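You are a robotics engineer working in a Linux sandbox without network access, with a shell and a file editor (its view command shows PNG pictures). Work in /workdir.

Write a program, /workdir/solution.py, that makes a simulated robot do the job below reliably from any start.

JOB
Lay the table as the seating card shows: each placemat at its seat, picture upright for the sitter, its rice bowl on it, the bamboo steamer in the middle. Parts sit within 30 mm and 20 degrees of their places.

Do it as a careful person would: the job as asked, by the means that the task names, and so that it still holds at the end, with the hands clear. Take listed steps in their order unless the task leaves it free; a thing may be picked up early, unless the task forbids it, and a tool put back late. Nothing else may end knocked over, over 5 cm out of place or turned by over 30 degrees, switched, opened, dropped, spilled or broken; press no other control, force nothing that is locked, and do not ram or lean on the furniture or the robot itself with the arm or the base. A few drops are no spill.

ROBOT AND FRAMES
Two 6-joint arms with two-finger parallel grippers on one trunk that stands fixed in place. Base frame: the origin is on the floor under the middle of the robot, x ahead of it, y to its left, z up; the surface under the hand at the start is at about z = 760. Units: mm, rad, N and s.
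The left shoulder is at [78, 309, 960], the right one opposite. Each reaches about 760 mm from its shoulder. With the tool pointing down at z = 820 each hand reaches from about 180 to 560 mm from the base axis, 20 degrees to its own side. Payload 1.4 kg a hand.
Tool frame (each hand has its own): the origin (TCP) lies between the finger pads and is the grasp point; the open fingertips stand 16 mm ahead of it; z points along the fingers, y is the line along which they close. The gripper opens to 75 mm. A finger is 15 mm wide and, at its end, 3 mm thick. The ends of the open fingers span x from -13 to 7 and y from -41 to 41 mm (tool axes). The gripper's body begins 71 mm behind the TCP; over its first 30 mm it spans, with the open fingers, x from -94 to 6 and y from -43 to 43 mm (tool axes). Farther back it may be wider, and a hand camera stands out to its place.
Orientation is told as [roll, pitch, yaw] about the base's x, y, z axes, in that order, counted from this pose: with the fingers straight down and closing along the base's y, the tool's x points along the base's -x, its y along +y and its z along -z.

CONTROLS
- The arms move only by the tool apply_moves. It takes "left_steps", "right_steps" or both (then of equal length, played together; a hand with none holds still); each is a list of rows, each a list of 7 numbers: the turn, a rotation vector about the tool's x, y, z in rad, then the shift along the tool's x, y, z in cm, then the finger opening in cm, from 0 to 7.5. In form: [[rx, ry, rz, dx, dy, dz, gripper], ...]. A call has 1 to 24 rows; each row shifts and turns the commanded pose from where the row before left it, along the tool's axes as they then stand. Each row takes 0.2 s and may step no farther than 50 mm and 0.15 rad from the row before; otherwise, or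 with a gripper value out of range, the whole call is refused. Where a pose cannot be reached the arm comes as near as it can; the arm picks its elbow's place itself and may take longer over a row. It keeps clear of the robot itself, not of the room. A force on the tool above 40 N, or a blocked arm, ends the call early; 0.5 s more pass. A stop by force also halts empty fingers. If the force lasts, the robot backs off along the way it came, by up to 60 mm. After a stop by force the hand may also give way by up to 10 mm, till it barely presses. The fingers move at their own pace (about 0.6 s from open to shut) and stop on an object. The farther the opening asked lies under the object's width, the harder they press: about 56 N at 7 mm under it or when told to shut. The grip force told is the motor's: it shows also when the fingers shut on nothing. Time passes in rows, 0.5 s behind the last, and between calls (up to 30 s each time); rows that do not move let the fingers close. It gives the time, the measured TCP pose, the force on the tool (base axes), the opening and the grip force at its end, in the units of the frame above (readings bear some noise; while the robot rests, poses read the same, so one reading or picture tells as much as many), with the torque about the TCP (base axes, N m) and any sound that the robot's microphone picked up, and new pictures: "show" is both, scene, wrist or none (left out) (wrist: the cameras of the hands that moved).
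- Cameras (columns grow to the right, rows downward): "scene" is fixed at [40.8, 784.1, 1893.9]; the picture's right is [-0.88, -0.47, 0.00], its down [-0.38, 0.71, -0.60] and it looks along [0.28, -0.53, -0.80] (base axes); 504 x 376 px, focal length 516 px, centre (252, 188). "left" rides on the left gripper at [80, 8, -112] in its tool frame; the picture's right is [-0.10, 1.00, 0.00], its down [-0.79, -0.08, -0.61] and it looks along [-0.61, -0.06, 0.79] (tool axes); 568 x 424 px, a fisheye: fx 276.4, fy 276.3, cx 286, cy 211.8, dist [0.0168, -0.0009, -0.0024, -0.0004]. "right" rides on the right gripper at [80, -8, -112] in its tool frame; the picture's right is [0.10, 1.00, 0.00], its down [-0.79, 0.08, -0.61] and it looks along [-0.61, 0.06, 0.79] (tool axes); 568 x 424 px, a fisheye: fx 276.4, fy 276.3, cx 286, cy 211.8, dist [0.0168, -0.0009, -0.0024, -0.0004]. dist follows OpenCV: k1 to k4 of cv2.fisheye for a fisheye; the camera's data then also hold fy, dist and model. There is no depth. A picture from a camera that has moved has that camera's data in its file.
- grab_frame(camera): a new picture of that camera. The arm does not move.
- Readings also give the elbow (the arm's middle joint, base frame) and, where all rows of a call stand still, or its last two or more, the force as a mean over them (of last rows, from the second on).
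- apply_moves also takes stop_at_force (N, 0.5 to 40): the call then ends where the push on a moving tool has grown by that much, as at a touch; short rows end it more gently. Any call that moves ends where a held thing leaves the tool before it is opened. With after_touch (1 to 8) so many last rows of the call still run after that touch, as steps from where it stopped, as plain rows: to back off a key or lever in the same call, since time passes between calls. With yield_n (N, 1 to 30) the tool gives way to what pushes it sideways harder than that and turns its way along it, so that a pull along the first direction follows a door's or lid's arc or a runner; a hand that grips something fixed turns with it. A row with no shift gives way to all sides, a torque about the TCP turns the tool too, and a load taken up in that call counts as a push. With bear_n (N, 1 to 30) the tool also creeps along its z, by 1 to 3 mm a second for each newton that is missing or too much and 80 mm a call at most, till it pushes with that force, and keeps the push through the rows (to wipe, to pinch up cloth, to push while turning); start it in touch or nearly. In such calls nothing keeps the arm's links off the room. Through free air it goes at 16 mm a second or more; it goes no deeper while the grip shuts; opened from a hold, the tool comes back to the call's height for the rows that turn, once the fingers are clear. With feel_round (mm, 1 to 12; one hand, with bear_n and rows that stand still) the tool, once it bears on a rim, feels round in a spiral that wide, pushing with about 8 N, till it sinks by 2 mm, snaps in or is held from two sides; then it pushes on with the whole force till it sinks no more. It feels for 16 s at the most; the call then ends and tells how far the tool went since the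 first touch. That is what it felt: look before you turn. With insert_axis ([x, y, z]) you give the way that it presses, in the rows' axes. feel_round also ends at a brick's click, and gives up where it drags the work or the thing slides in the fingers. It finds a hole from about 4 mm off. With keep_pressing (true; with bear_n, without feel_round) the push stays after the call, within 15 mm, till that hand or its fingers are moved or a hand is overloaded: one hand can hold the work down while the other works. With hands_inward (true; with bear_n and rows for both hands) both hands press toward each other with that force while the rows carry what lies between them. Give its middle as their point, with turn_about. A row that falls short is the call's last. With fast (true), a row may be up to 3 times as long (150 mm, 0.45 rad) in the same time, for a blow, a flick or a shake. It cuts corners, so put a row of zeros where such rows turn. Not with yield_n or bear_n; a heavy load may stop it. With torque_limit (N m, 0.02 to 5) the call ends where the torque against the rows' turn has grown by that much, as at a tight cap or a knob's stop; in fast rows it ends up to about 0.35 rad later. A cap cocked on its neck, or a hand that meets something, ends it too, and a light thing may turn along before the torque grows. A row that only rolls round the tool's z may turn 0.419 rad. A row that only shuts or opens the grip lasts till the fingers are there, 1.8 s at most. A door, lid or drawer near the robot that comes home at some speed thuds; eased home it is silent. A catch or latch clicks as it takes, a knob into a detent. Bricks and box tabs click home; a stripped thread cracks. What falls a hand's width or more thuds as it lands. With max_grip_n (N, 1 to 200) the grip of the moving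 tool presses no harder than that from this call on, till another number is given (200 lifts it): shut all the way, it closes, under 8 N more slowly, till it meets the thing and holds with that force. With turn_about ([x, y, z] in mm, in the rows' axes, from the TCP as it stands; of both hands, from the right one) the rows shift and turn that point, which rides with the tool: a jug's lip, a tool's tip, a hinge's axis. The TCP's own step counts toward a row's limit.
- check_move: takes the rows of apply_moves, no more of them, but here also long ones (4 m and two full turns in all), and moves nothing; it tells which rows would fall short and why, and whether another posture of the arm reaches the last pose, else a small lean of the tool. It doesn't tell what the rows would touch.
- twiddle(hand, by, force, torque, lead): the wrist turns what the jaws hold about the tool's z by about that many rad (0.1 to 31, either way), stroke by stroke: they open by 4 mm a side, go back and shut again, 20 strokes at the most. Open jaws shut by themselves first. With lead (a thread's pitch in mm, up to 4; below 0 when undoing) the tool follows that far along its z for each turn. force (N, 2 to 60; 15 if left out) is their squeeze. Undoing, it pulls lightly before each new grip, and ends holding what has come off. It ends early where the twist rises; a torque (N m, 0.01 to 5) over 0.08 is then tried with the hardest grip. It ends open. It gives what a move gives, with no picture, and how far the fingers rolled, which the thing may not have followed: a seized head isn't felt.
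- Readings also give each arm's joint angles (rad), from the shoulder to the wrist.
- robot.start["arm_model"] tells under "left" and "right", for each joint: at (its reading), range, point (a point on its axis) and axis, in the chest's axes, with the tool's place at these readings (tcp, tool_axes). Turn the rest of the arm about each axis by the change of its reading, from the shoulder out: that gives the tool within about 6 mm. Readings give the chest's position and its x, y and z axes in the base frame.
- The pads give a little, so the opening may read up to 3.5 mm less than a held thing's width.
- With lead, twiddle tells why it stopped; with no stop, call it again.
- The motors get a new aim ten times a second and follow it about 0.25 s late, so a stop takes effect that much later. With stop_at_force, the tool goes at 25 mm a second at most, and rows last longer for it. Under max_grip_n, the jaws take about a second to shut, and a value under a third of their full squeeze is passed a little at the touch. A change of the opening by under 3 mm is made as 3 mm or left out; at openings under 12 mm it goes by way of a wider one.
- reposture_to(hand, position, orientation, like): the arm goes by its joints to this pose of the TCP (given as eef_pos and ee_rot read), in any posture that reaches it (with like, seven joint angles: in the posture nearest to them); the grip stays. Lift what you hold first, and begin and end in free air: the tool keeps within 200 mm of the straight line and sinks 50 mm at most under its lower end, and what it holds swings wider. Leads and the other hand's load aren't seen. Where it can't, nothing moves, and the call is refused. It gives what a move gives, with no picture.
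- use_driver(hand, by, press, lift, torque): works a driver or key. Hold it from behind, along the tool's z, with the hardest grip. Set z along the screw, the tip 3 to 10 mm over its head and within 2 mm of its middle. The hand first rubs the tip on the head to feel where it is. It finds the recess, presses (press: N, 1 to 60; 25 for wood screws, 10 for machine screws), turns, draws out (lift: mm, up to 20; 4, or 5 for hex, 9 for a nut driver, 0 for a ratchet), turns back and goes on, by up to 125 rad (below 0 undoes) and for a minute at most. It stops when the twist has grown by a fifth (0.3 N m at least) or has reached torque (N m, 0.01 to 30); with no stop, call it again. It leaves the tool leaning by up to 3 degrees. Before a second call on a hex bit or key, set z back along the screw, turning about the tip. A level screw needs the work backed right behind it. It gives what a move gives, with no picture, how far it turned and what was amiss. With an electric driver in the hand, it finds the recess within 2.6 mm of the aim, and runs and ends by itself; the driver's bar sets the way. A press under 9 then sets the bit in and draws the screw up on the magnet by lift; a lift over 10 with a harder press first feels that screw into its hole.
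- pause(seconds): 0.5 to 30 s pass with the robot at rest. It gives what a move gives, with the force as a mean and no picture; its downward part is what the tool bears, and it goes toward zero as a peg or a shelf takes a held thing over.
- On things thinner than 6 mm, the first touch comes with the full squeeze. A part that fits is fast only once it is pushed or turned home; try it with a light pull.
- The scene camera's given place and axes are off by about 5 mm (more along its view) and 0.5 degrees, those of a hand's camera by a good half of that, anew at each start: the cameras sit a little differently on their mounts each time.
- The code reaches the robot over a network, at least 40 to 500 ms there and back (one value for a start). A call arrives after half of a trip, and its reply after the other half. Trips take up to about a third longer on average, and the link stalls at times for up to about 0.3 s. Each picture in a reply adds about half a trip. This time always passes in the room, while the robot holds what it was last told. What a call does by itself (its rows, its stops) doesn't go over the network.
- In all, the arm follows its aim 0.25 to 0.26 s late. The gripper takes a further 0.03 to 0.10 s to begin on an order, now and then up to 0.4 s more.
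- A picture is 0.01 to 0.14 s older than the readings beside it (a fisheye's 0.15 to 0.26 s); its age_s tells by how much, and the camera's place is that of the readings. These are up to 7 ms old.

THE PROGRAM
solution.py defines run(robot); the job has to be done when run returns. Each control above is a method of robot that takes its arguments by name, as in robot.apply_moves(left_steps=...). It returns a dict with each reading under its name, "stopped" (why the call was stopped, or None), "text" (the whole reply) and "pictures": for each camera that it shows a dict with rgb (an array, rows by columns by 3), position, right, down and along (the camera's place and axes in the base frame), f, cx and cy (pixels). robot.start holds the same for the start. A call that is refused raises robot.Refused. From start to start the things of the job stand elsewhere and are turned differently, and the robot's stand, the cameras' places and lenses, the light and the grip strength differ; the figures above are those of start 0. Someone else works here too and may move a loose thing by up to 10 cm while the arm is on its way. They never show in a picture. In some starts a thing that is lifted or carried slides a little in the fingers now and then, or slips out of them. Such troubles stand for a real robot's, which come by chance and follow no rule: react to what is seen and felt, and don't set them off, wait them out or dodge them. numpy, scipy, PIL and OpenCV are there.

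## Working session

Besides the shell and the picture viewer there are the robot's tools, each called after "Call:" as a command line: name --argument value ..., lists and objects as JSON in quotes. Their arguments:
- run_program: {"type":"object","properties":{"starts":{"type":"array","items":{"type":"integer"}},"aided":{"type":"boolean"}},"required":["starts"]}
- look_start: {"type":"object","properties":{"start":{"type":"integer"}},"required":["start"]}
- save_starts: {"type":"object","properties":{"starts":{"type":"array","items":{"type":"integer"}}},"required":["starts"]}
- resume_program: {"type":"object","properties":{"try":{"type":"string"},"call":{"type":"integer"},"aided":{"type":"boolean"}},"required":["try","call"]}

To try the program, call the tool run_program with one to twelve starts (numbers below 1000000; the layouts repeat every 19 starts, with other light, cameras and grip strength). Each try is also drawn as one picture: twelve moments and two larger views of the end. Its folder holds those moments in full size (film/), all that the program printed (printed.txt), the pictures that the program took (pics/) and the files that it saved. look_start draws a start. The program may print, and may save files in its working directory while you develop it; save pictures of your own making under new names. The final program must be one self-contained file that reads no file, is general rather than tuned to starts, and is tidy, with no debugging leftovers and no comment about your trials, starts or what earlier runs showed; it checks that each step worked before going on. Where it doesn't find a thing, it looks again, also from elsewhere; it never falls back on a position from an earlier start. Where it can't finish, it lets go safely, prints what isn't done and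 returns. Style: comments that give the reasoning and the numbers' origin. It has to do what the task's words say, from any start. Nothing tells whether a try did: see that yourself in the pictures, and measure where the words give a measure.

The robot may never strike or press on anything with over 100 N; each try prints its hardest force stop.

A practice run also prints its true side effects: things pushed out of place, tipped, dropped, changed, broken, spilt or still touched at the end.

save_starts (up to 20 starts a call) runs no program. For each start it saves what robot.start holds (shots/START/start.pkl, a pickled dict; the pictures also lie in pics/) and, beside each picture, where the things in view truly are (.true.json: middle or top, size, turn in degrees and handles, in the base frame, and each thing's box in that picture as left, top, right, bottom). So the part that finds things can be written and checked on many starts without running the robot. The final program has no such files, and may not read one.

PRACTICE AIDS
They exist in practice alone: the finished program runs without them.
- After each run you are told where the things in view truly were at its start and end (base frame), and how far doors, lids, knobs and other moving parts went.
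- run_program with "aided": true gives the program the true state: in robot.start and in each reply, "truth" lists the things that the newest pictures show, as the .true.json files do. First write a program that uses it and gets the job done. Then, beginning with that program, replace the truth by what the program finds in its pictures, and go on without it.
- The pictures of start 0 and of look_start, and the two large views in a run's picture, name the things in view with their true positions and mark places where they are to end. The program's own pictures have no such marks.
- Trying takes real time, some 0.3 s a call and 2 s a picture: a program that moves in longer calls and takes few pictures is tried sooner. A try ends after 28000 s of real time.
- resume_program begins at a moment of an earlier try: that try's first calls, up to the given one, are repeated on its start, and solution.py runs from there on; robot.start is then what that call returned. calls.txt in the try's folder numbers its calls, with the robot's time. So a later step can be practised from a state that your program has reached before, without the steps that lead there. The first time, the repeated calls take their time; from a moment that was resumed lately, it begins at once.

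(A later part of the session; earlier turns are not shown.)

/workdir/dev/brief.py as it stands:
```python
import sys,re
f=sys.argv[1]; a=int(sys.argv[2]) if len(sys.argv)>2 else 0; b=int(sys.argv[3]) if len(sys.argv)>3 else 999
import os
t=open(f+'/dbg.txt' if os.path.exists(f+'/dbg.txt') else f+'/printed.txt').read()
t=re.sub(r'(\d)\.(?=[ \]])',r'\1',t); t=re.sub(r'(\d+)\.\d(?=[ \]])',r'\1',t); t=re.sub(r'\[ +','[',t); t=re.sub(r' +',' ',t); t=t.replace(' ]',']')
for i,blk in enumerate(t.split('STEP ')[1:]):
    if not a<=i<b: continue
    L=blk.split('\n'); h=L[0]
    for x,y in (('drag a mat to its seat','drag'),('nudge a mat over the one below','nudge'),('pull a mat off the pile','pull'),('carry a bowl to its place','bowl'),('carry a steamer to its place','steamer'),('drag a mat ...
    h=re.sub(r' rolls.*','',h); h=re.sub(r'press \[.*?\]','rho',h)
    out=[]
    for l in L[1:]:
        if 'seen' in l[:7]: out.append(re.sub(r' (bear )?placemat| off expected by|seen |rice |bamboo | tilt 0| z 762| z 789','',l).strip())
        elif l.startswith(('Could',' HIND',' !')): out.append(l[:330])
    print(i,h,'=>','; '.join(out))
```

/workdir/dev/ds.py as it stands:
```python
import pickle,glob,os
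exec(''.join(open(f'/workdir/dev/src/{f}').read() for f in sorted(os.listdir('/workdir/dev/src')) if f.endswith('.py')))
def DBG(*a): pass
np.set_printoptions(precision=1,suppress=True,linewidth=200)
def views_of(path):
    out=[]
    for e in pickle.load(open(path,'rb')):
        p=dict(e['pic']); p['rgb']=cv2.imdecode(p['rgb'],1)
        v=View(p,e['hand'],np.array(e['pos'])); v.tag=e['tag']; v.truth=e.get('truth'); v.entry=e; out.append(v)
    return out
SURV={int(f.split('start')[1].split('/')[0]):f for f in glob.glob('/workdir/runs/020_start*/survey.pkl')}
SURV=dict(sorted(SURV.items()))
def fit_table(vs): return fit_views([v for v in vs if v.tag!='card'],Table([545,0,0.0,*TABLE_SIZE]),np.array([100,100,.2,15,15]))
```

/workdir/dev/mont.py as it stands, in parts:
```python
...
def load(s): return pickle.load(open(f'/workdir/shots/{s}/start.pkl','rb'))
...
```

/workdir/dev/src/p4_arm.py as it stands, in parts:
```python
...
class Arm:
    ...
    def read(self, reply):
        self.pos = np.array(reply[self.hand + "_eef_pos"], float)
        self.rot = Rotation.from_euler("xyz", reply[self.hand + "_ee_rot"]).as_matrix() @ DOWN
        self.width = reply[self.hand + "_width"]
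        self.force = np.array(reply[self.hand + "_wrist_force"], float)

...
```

```bash
cd /workdir/dev
cat > t16.py <<'E'
exec(open('/workdir/dev/ds.py').read())
ims=[]
for s in (4,7,8,12,16):
    L=pickle.load(open(f'/workdir/runs/025_start{s}/log.pkl','rb'))
    print(s,[(i,t['centre'][:2],t['yaw'],t['tilt']) for i,e in enumerate(L) for t in e['truth'] or [] if 'card' in t['name']][:8],len(L))
for s,ii in ((4,(4,12,13,14)),(8,(4,12,13,14)),(16,(4,12,13,14))):
    vs=views_of(f'/workdir/runs/025_start{s}/log.pkl')
    ims.append(np.hstack([cv2.resize(vs[i].rgb[::-1,::-1,::-1],None,fx=.7,fy=.7,interpolation=cv2.INTER_AREA) for i in ii]))
cv2.imwrite('a.png',np.vstack(ims))
E
python3 t16.py; grep -A3 "ease" ../runs/025_start4/printed.txt | head -9
```

```text
4 [(1, [751.0, 93.0], -89.0, 0), (3, [751.0, 93.0], -89.0, 0), (4, [751.0, 93.0], -89.0, 0), (5, [751.0, 93.0], -89.0, 0), (6, [751.0, 93.0], -89.0, 0), (7, [751.0, 93.0], -89.0, 0), (14, [771.0, 93.0], -95.0, 0), (15, [778.0, 93.0], -97.0, 0)] 65
7 [(0, [732.0, 117.0], -85.0, 0), (1, [732.0, 117.0], -85.0, 0), (3, [732.0, 117.0], -85.0, 0), (4, [732.0, 117.0], -85.0, 0), (5, [732.0, 117.0], -85.0, 0), (6, [732.0, 117.0], -85.0, 0), (10, [732.0, 117.0], -85.0, 0), (12, [750.0, 117.0], -90.0, 0)] 64
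8 [(1, [756.0, -18.0], -85.0, 0), (3, [756.0, -18.0], -85.0, 0), (4, [756.0, -18.0], -85.0, 0), (5, [756.0, -18.0], -85.0, 0), (6, [756.0, -18.0], -85.0, 0), (10, [756.0, -18.0], -85.0, 0), (12, [758.0, -18.0], -84.0, 0), (13, [760.0, -18.0], -83.0, 0)] 64
12 [(1, [713.0, 16.0], -86.0, 0), (3, [713.0, 16.0], -86.0, 0), (4, [713.0, 16.0], -86.0, 0), (5, [713.0, 16.0], -86.0, 0), (6, [713.0, 16.0], -86.0, 0), (10, [713.0, 16.0], -86.0, 0), (12, [713.0, 16.0], -86.0, 0), (14, [737.0, 14.0], -93.0, 0)] 65
16 [(1, [732.0, -81.0], -82.0, 0), (3, [732.0, -81.0], -82.0, 0), (4, [732.0, -81.0], -82.0, 0), (5, [732.0, -81.0], -82.0, 0), (6, [732.0, -81.0], -82.0, 0), (10, [732.0, -81.0], -82.0, 0), (12, [758.0, -74.0], -76.0, 0), (13, [768.0, -70.0], -73.0, 0)] 64
STEP ease the card off a seat left card to [744.8 250.1] 
  card push short by [-5.5  3.  -9.1]
  card push short by [ 3.5 -1.9  8.6]
STEP ease the card off a seat left card to [758.  252.8] 
  card push short by [-4.9  3.7 -8.5]
  card push short by [ 1.3 -1.4  3.4]
STEP ease the card off a seat left card to [770.6 253.1] 
  card push short by [-0.6  0.9 -8.6]
  card push short by [-1.5  0.1 -6. ][ WARN:0@3.869] global loadsave.cpp:1063 imwrite_ Unsupported depth image for selected encoder is fallbacked to CV_8U.
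```

View /workdir/dev/a.png

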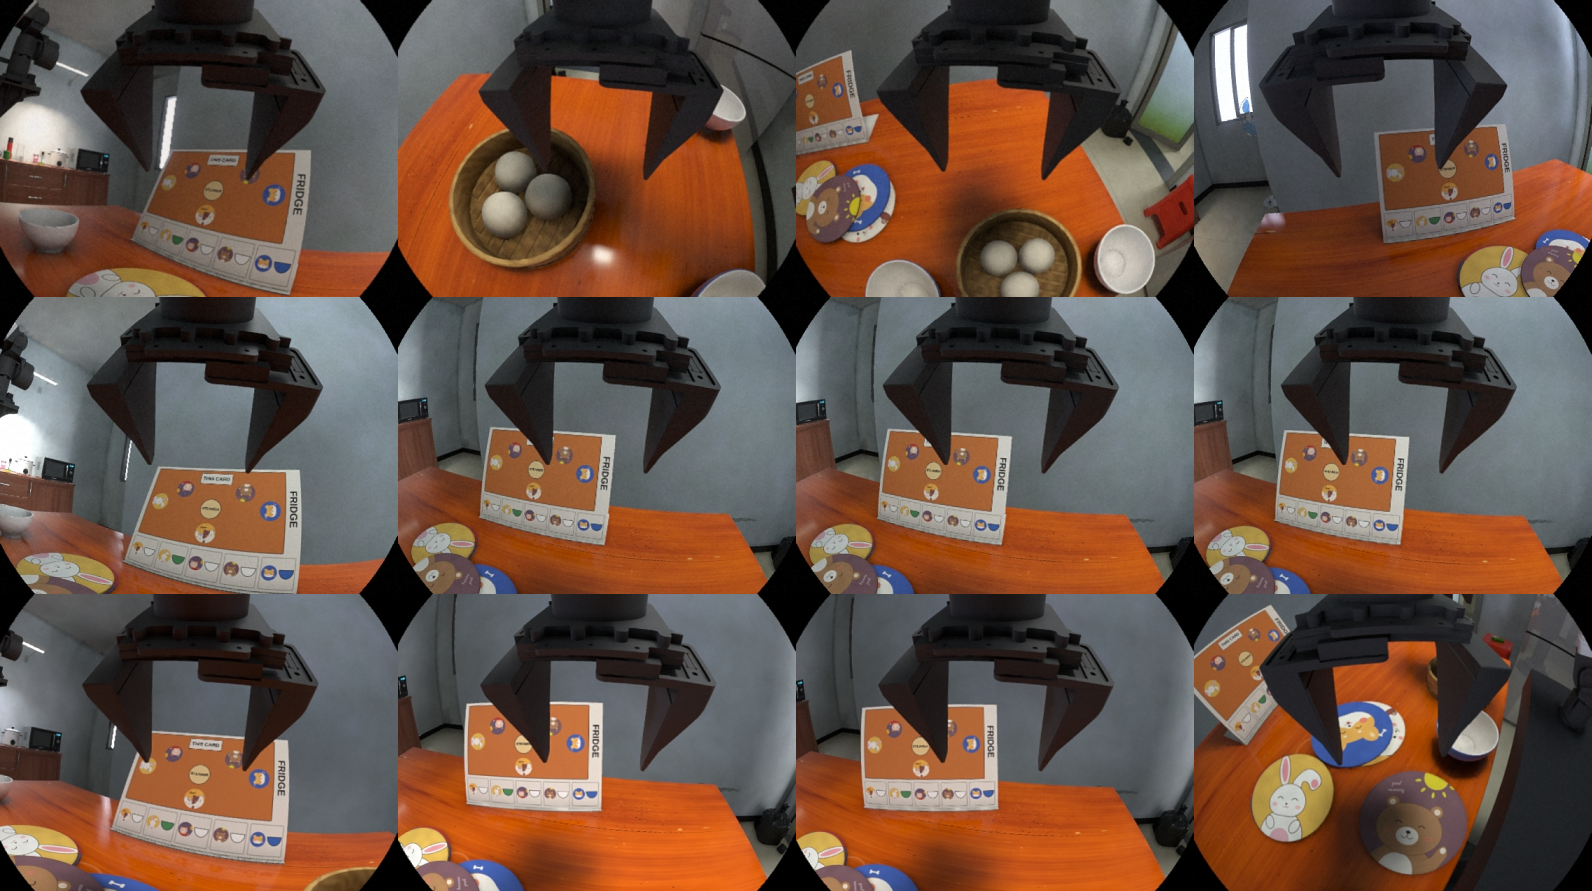

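```bash
cd /workdir; ls; ls dev dev/src; wc -l dev/src/* dev/*.py
```

```text
dev
pics
runs
shots
solution.py
start0
dev:
a.png
aided.py
brief.py
build.sh
build_x.sh
cam.py
ds.py
e1.py
e2.py
e3.py
kin.py
m0.png
m1.png
mock.py
mockall.sh
mont.py
src
t1.py
t10.py
t11.py
t12.py
t13.py
t14.py
t15.py
t16.py
t2.py
t3.py
t4.py
t5.py
t6.py
t7.py
t8.py
t9.py
tables.pkl
tr.py
xl2.py
xlib.py

dev/src:
p1_base.py
p2_view.py
p4_arm.py
p5_scene.py
p6_acts.py
p7_look.py
p8_job.py
   51 dev/src/p1_base.py
  167 dev/src/p2_view.py
  144 dev/src/p4_arm.py
  160 dev/src/p5_scene.py
  314 dev/src/p6_acts.py
   28 dev/src/p7_look.py
  317 dev/src/p8_job.py
   85 dev/aided.py
   15 dev/brief.py
   29 dev/cam.py
   13 dev/ds.py
   16 dev/e1.py
   20 dev/e2.py
   21 dev/e3.py
   16 dev/kin.py
   91 dev/mock.py
   12 dev/mont.py
    8 dev/t1.py
   12 dev/t10.py
   12 dev/t11.py
    9 dev/t12.py
   13 dev/t13.py
   12 dev/t14.py
   13 dev/t15.py
    9 dev/t16.py
   18 dev/t2.py
    7 dev/t3.py
   11 dev/t4.py
   10 dev/t5.py
   13 dev/t6.py
   15 dev/t7.py
   31 dev/t8.py
    6 dev/t9.py
   12 dev/tr.py
   39 dev/xl2.py
   48 dev/xlib.py
 1797 total
```

```bash
cd /workdir; cat dev/src/p1_base.py dev/src/p2_view.py dev/src/p4_arm.py
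```

```text
import cv2
import numpy as np
from scipy.optimize import least_squares, linear_sum_assignment
from scipy.sparse import coo_matrix
from scipy.sparse.csgraph import dijkstra
from scipy.spatial.transform import Rotation

TOP = 760.0                      # height of the table top
TABLE_SIZE = (700.0, 1240.0)     # depth and width as measured; its place is fitted in every run
MAT_R, MAT_H = 85.0, 4.0         # sizes of the things, mm
BOWL_R, BOWL_H = 57.0, 58.0
STEAMER_R, STEAMER_H = 88.0, 52.0
PLATE_X, PLATE_Y, PLATE_Z = 165.0, 410.0, 842.0     # the plate that carries the arms
SIDE = {"left": 1, "right": -1}
UP = np.array([0.0, 0.0, 1.0])


def norm(v):
    return np.linalg.norm(v, axis=-1)


def unit(v):
    return v / (norm(v)[..., None] + 1e-9)


def towards(angle):
    return np.stack([np.cos(angle), np.sin(angle)], -1)


def bearing(v):
    return np.arctan2(v[..., 1], v[..., 0])


def wrap(angle):
    return (angle + np.pi) % (2 * np.pi) - np.pi


def at_height(xy, z):
    xy = np.asarray(xy, float)
    return np.concatenate([xy, np.broadcast_to(z, xy.shape[:-1])[..., None]], -1)


def turn(rotvec):
    return Rotation.from_rotvec(rotvec).as_matrix()


def spin(xy, angle):
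    c, s = np.cos(angle), np.sin(angle)
    return np.asarray(xy) @ np.array([[c, s], [-s, c]])


# ---------------------------------------------------------------- pictures and the table

# Outline of the open left hand in its own picture, with 8 px to spare; the right is its mirror image.
HAND_OUTLINE = np.array([(212, 168), (232, 172), (236, 290), (352, 285), (344, 160), (366, 158), (392, 192),
                         (462, 245), (487, 302), (440, 365), (432, 400), (410, 424), (190, 424), (160, 395),
                         (158, 360), (108, 305), (140, 243), (190, 200)])


class Table:
    """The top as a rectangle: middle, turn, depth (away from the robot) and width."""

    def __init__(self, values):
        self.values = np.array(values, float)
        self.middle, self.yaw, self.size = self.values[:2], self.values[2], self.values[3:]

    def to_base(self, local):
        return self.middle + spin(local, self.yaw)

    def margin(self, xy):
        """How far inside the nearest edge a point lies."""
        return (self.size / 2 - np.abs(spin(xy - self.middle, -self.yaw))).min(-1)

    def edge_planes(self, eye):
        """For each edge its ends as seen from the eye, and the normal of their plane, pointing off the table."""
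        corners = self.to_base(np.array([(1, 1), (1, -1), (-1, -1), (-1, 1)]) * self.size / 2)
        first = at_height(corners, TOP) - eye
        second = np.roll(first, -1, 0)
        return unit(first), unit(second), -unit(np.cross(first, second))


class View:
    """One picture. A hand camera's pose as told is off by some degrees, about the fingertips (the pivot)."""

    def __init__(self, picture, hand=None, pivot=None):
        self.rgb = np.asarray(picture["rgb"], np.float32)
        self.told = (np.array(picture["position"], float),
                     np.array([picture["right"], picture["down"], picture["along"]], float))
        self.pivot = pivot if hand else self.told[0]
        self.doubt = np.repeat([4.0, 0.05] if hand else [5.0, 0.008], 3)     # mm and rad, from the robot's description
        self.shift_pose(np.zeros(6))
        self.focal = np.array([picture["f"], picture.get("fy", picture["f"])])
        self.centre = np.array([picture["cx"], picture["cy"]])
        self.dist = picture["dist"] if hand else (1 / 3, 2 / 15, 17 / 315, 62 / 2835)     # a pinhole: the series of tan
        height, width = self.rgb.shape[:2]
        rows, columns = np.indices((height, width))
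        self.clear = (np.hypot(columns - self.centre[0], rows - self.centre[1]) < 304).astype(np.uint8)   # lens's rim
        self.clear[:2] = self.clear[-2:] = self.clear[:, :2] = self.clear[:, -2:] = 0
        if hand:
            outline = HAND_OUTLINE if hand == "left" else HAND_OUTLINE * (-1, 1) + (width, 0)
            cv2.fillPoly(self.clear, [outline.astype(np.int32)], 0)
        # The wood is far redder than anything on or around it, in light and in shade.
        soft = cv2.GaussianBlur(self.rgb, (0, 0), 0.8)
        red = (soft[..., 0] - soft[..., 1]) / (soft[..., 0] + 15)
        reddish = red[(red > 0.38) & (self.clear > 0)]
        self.wood = red / (np.median(reddish) if len(reddish) > 500 else 0.53)
        self.edges = {}

    def bend(self, angle):
        return 1 + sum(k * angle ** (2 * i + 2) for i, k in enumerate(self.dist))

    def project(self, points):
        q = (points - self.eye) @ self.axes.T
        angle = np.minimum(np.arctan2(norm(q[..., :2]), q[..., 2]), 1.4)
        return self.centre + self.focal * unit(q[..., :2]) * (angle * self.bend(angle))[..., None]

    def own_rays(self, pixels):
        """Unit rays in the camera's own axes."""
        q = (pixels - self.centre) / self.focal
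        angle = norm(q)
        for _ in range(5):
            angle = norm(q) / self.bend(angle)
        return at_height(unit(q) * np.sin(angle)[..., None], np.cos(angle))

    def sample(self, image, points):
        """The image's values where these points (rows by columns by 3) show."""
        pixels = self.project(points).astype(np.float32)
        return cv2.remap(image, pixels[..., 0], pixels[..., 1], cv2.INTER_LINEAR)

    def shift_pose(self, change):
        self.change, rot = change, turn(change[3:])
        self.eye, self.axes = self.pivot + rot @ (self.told[0] - self.pivot) + change[:3], self.told[1] @ rot.T

    def find_edges(self, table, slack):
        """Collect rays along each edge of the table, within slack (rad) of where it is expected."""
        self.edges = {}
        mask = cv2.morphologyEx((self.wood > 0.55).astype(np.uint8), cv2.MORPH_OPEN, np.ones((3, 3)))
        count, labels, stats, _ = cv2.connectedComponentsWithStats(mask * self.clear)
        if count < 2:
            return
        mask = (labels == 1 + stats[1:, cv2.CC_STAT_AREA].argmax()).astype(np.uint8)
        border = (mask > cv2.erode(mask, np.ones((3, 3)))) & (cv2.erode(self.clear, np.ones((5, 5))) > 0)
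        soft = cv2.GaussianBlur(self.wood, (0, 0), 1.0)
        slope = np.stack(np.gradient(soft)[::-1], -1)[border]
        pixels = np.argwhere(border)[:, ::-1]
        sharp = norm(slope) > 0.08                  # the border of a glare is much softer than an edge
        slope, pixels, level = slope[sharp], pixels[sharp], soft[border][sharp]
        pixels = pixels + slope * ((0.5 - level) / norm(slope) ** 2)[:, None]
        own = self.own_rays(pixels)
        rays = own @ self.axes
        outward = unit(self.own_rays(pixels - unit(slope)) @ self.axes - rays)
        crossing = self.eye + rays * ((PLATE_Z - self.eye[2]) / np.minimum(rays[:, 2], -1e-3))[:, None]
        outward[(crossing[:, 0] < PLATE_X + 12) & (np.abs(crossing[:, 1]) < PLATE_Y + 20)] = 0   # the plate's edge
        rng = np.random.default_rng(0)
        for edge, (first, second, normal) in enumerate(zip(*table.edge_planes(self.eye))):
            near = ((np.abs(rays @ normal) < slack) & (outward @ normal > 0.9)
                    & (np.cross(rays, first) @ normal > -slack) & (np.cross(second, rays) @ normal > -slack))
            if near.sum() < 25 or normal[2] < -0.12:      # seen from outside, the top's side passes for the top
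                continue
            pairs = rays[near][rng.integers(near.sum(), size=(2, 150))]
            trials = unit(np.cross(*pairs))
            trials = (trials * np.sign(trials @ normal)[:, None])[np.abs(trials @ normal) > np.cos(slack)]
            if not len(trials):
                continue
            off = rays[near] @ trials.T * self.focal[0]
            # An edge has no wood beyond it: that tells it from the foot of the card.
            best = ((np.abs(off) < 0.8).sum(0) - (off > 3).sum(0)).argmax()
            on = np.abs(off[:, best]) < 1.0
            if on.sum() >= 25:
                # Two points stand for the line: the means of its halves.
                line = own[near][on]
                order = (line @ self.axes @ (second - first)).argsort()
                self.edges[edge] = unit(np.array([half.mean(0) for half in np.array_split(line[order], 2)]))

    def misfit(self, table):
        """Distances of the found edges from the table's, in units of their error (a third of a pixel)."""
        normals = table.edge_planes(self.eye)[2]
        return {edge: rays @ self.axes @ normals[edge] * self.focal[0] * 3 for edge, rays in self.edges.items()}

    def strain(self, table):
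        return sum(part @ part for part in [self.change / self.doubt, *self.misfit(table).values()])

    def strain_without(self, edge, table):
        def misfits(x):
            self.shift_pose(x * self.doubt)
            return np.concatenate([x] + [part for other, part in self.misfit(table).items() if other != edge])

        return least_squares(misfits, np.zeros(6), method="lm").cost


def fit_views(views, table, table_doubt=None):
    """Correct the views' poses by the table's edges, and the table too if its doubt is given."""

    def apply(x):
        for view, change in zip(views, x[:6 * len(views)].reshape(-1, 6)):
            view.shift_pose(change * view.doubt)
        return table if table_doubt is None else Table(table.values + x[-5:] * table_doubt)

    def misfits(x):
        fitted = apply(x)
        return np.concatenate([x] + [part for view in views for part in view.misfit(fitted).values()])

    x = np.zeros(6 * len(views) + (0 if table_doubt is None else 5))
    for slack in (0.2, 0.08, 0.04) if table_doubt is not None else (0.14, 0.04):
        fitted = apply(x)
        for view in views:
            view.find_edges(fitted, slack)
        # Drop what can't be an edge: the one whose loss helps most, while the view fits badly.
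        while True:
            x = least_squares(misfits, x, method="lm", max_nfev=8 * len(x)).x
            fitted = apply(x)
            worst = max(views, key=lambda view: view.strain(fitted))
            if worst.strain(fitted) < 30 or not worst.edges:
                break
            del worst.edges[min(worst.edges, key=lambda edge: worst.strain_without(edge, fitted))]
    return fitted


# ---------------------------------------------------------------- the arms

# Measures from the arm model: axis of the first joint, upper arm, forearm, wrist link, and wrist to TCP.
SHOULDER_X, SHOULDER_Y, SHOULDER_Z, SHOULDER_OUT = 60.0, 300.0, 960.0, 20.0
UPPER_ARM, FOREARM, WRIST_LINK, HAND_Z, HAND_X = 264.0, 252.3, 73.9, 166.4, 44.2
LEAST_BEND = 0.64                # nearer to full stretch the arm's force reading runs wild
TIP = 16.0                       # the fingertips stand this far ahead of the TCP
DOWN = np.diag([-1.0, 1.0, -1.0])


def shoulder(hand):
    return np.array([SHOULDER_X, SHOULDER_Y * SIDE[hand]])


def dot(a, b):
    return (a * b).sum(-1)


def about(axis, angle):
    angle = np.asarray(angle, float)
    return turn(angle.reshape(-1, 1) * np.eye(3)[axis]).reshape(angle.shape + (3, 3))


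def pointing(azimuth, tilt, roll):
    """Tool axes with the fingers swung outward from straight down by tilt, and rolled about themselves."""
    return about(2, azimuth) @ about(1, -np.asarray(tilt)) @ DOWN @ about(2, roll)


def posture_of(hand, pos, rot):
    """Azimuth, shoulder lift, elbow bend, wrist pitch, sway and roll for poses of the TCP."""
    x, z = rot[..., 0], rot[..., 2]
    wrist = pos - HAND_Z * z - HAND_X * x - at_height(shoulder(hand), SHOULDER_Z)
    azimuth = bearing(wrist)
    out = at_height(towards(azimuth), 0.0)
    across = np.cross(UP, out)
    pitch = np.arctan2(dot(z, out), z[..., 2]) % (2 * np.pi)
    link = np.sin(pitch)[..., None] * out + np.cos(pitch)[..., None] * UP
    unrolled = np.cross(across, link)
    roll = np.arctan2(dot(np.cross(unrolled, x), z), dot(unrolled, x))
    end = wrist - WRIST_LINK * link
    far, high = dot(end, out) - SHOULDER_OUT, end[..., 2]
    bend = np.arccos(np.clip((far ** 2 + high ** 2 - UPPER_ARM ** 2 - FOREARM ** 2) / (2 * UPPER_ARM * FOREARM), -1, 1))
    lift = np.arctan2(far, high) - np.arctan2(FOREARM * np.sin(bend), UPPER_ARM + FOREARM * np.cos(bend))
    return np.stack([azimuth, lift, bend, pitch, np.arcsin(np.clip(dot(z, across), -1, 1)), roll], -1)


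def pose_of(hand, posture):
    azimuth, lift, bend, pitch, sway, roll = np.moveaxis(posture, -1, 0)
    far = SHOULDER_OUT + UPPER_ARM * np.sin(lift) + FOREARM * np.sin(lift + bend) + WRIST_LINK * np.sin(pitch)
    high = SHOULDER_Z + UPPER_ARM * np.cos(lift) + FOREARM * np.cos(lift + bend) + WRIST_LINK * np.cos(pitch)
    rot = about(2, azimuth) @ about(1, pitch) @ about(0, -sway) @ about(2, roll)
    wrist = at_height(shoulder(hand) + far[..., None] * towards(azimuth), high)
    return wrist + HAND_Z * rot[..., 2] + HAND_X * rot[..., 0], rot


def reaches(hand, pos, rot):
    """Whether the joints allow these poses, with 0.07 rad to spare."""
    azimuth, lift, bend, pitch, sway, roll = np.moveaxis(posture_of(hand, pos, rot), -1, 0)
    return ((bend > LEAST_BEND) & (bend < 2.6) & (np.abs(pitch - lift - bend - 0.24) < 1.47)
            & (np.abs(sway) < 1.0) & (np.abs(roll) < 1.99) & (np.abs(azimuth) < 1.45))


def hand_points(opening):
    """Points on the outside of the hand, in tool axes."""
    points = []
    # Each finger widens from its tip: (height above the tip, front edge, thickness).
    for height, front, thick in ((0, -13, 3), (20, -32, 10), (40, -54, 18), (58, -78, 26), (75, -94, 32)):
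        points += [(x, side * (opening / 2 + thick), TIP - height)
                   for x in (front, (front + 7) / 2, 7) for side in (-1, 1)]
    points += [(x, y, z) for x in (-94, -44, 6) for y in (-50, 0, 50) for z in (-68, -101)]      # body
    points += [(x, y, z) for x in (45, 75, 105) for y in (-22, 22) for z in (-100, -135)]        # camera
    points += [(-44 + x, y, z) for x, y in ((-35, 0), (35, 0), (0, -35), (0, 35)) for z in (-140, -190)]
    return np.array(points, float)


class Hindered(Exception):
    """A move was cut short."""


class Arm:
    """Keeps track of the commanded pose, from which every row counts, and turns paths into rows."""

    def __init__(self, robot, hand):
        self.robot, self.hand = robot, hand
        self.opening = 75.0
        self.holding = False
        self.read(robot.start)
        self.aim = self.pos, self.rot

    def read(self, reply):
        self.pos = np.array(reply[self.hand + "_eef_pos"], float)
        self.rot = Rotation.from_euler("xyz", reply[self.hand + "_ee_rot"]).as_matrix() @ DOWN
        self.width = reply[self.hand + "_width"]
        self.force = np.array(reply[self.hand + "_wrist_force"], float)

    @property
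    def tip(self):
        return self.pos + TIP * self.rot[:, 2]

    def send(self, rows, **options):
        for first in range(0, len(rows), 24):
            reply = self.robot.apply_moves(**{self.hand + "_steps": rows[first:first + 24]}, **options)
            self.read(reply)
            if reply["stopped"] or "out of reach" in reply["text"]:
                DBG("  HINDERED", reply["text"].replace("\n", " ")[-260:], posture_of(self.hand, *self.aim) * 57.3)
                self.aim = self.pos, self.rot
                raise Hindered(f"{self.hand} arm: {reply['stopped'] or 'out of reach'}")

    def follow(self, positions, rotations, pace, rest=0, **options):
        """Go through these poses at no more than pace mm a row, then stand still for some rows."""
        pos, rot = self.aim
        rows = []
        for next_pos, next_rot in zip(positions, rotations):
            swing = Rotation.from_matrix(rot.T @ next_rot).as_rotvec()
            count = int(np.ceil(max(norm(next_pos - pos) / pace, norm(swing) / 0.145, 1e-6)))
            step = (next_pos - pos) / count
            for _ in range(count):
                rows.append([*(swing / count), *(rot.T @ step / 10), self.opening / 10])
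                rot = rot @ turn(swing / count)
            pos = next_pos
        self.aim = pos, rot
        self.send(rows + [[0.0] * 6 + [self.opening / 10]] * rest, **options)

    def move(self, pose, pace):
        self.follow([pose[0]], [pose[1]], pace)

    def shift(self, by, pace, rest=0):
        self.follow([self.aim[0] + by], [self.aim[1]], pace, rest)

    def grip(self, opening, **options):
        self.opening = opening
        self.send([[0.0] * 6 + [opening / 10]], **options)

    def travel(self, goal, opening):
        """Go through free air by the joints: every pose on that way can be reached if both ends can."""
        self.opening = opening
        first, last = posture_of(self.hand, *self.aim), posture_of(self.hand, *goal)
        pos, rot = pose_of(self.hand, np.linspace(first, last, 200))
        swing = Rotation.from_matrix(rot[:-1].transpose(0, 2, 1) @ rot[1:]).magnitude()
        rows = np.r_[0, np.cumsum(np.maximum(norm(np.diff(pos, axis=0)) / 36, swing / 0.135))]
        picks = np.searchsorted(rows, np.linspace(0, rows[-1], int(rows[-1]) + 2)[1:] - 1e-9)
        self.follow(pos[picks], rot[picks], 45, rest=1)
```

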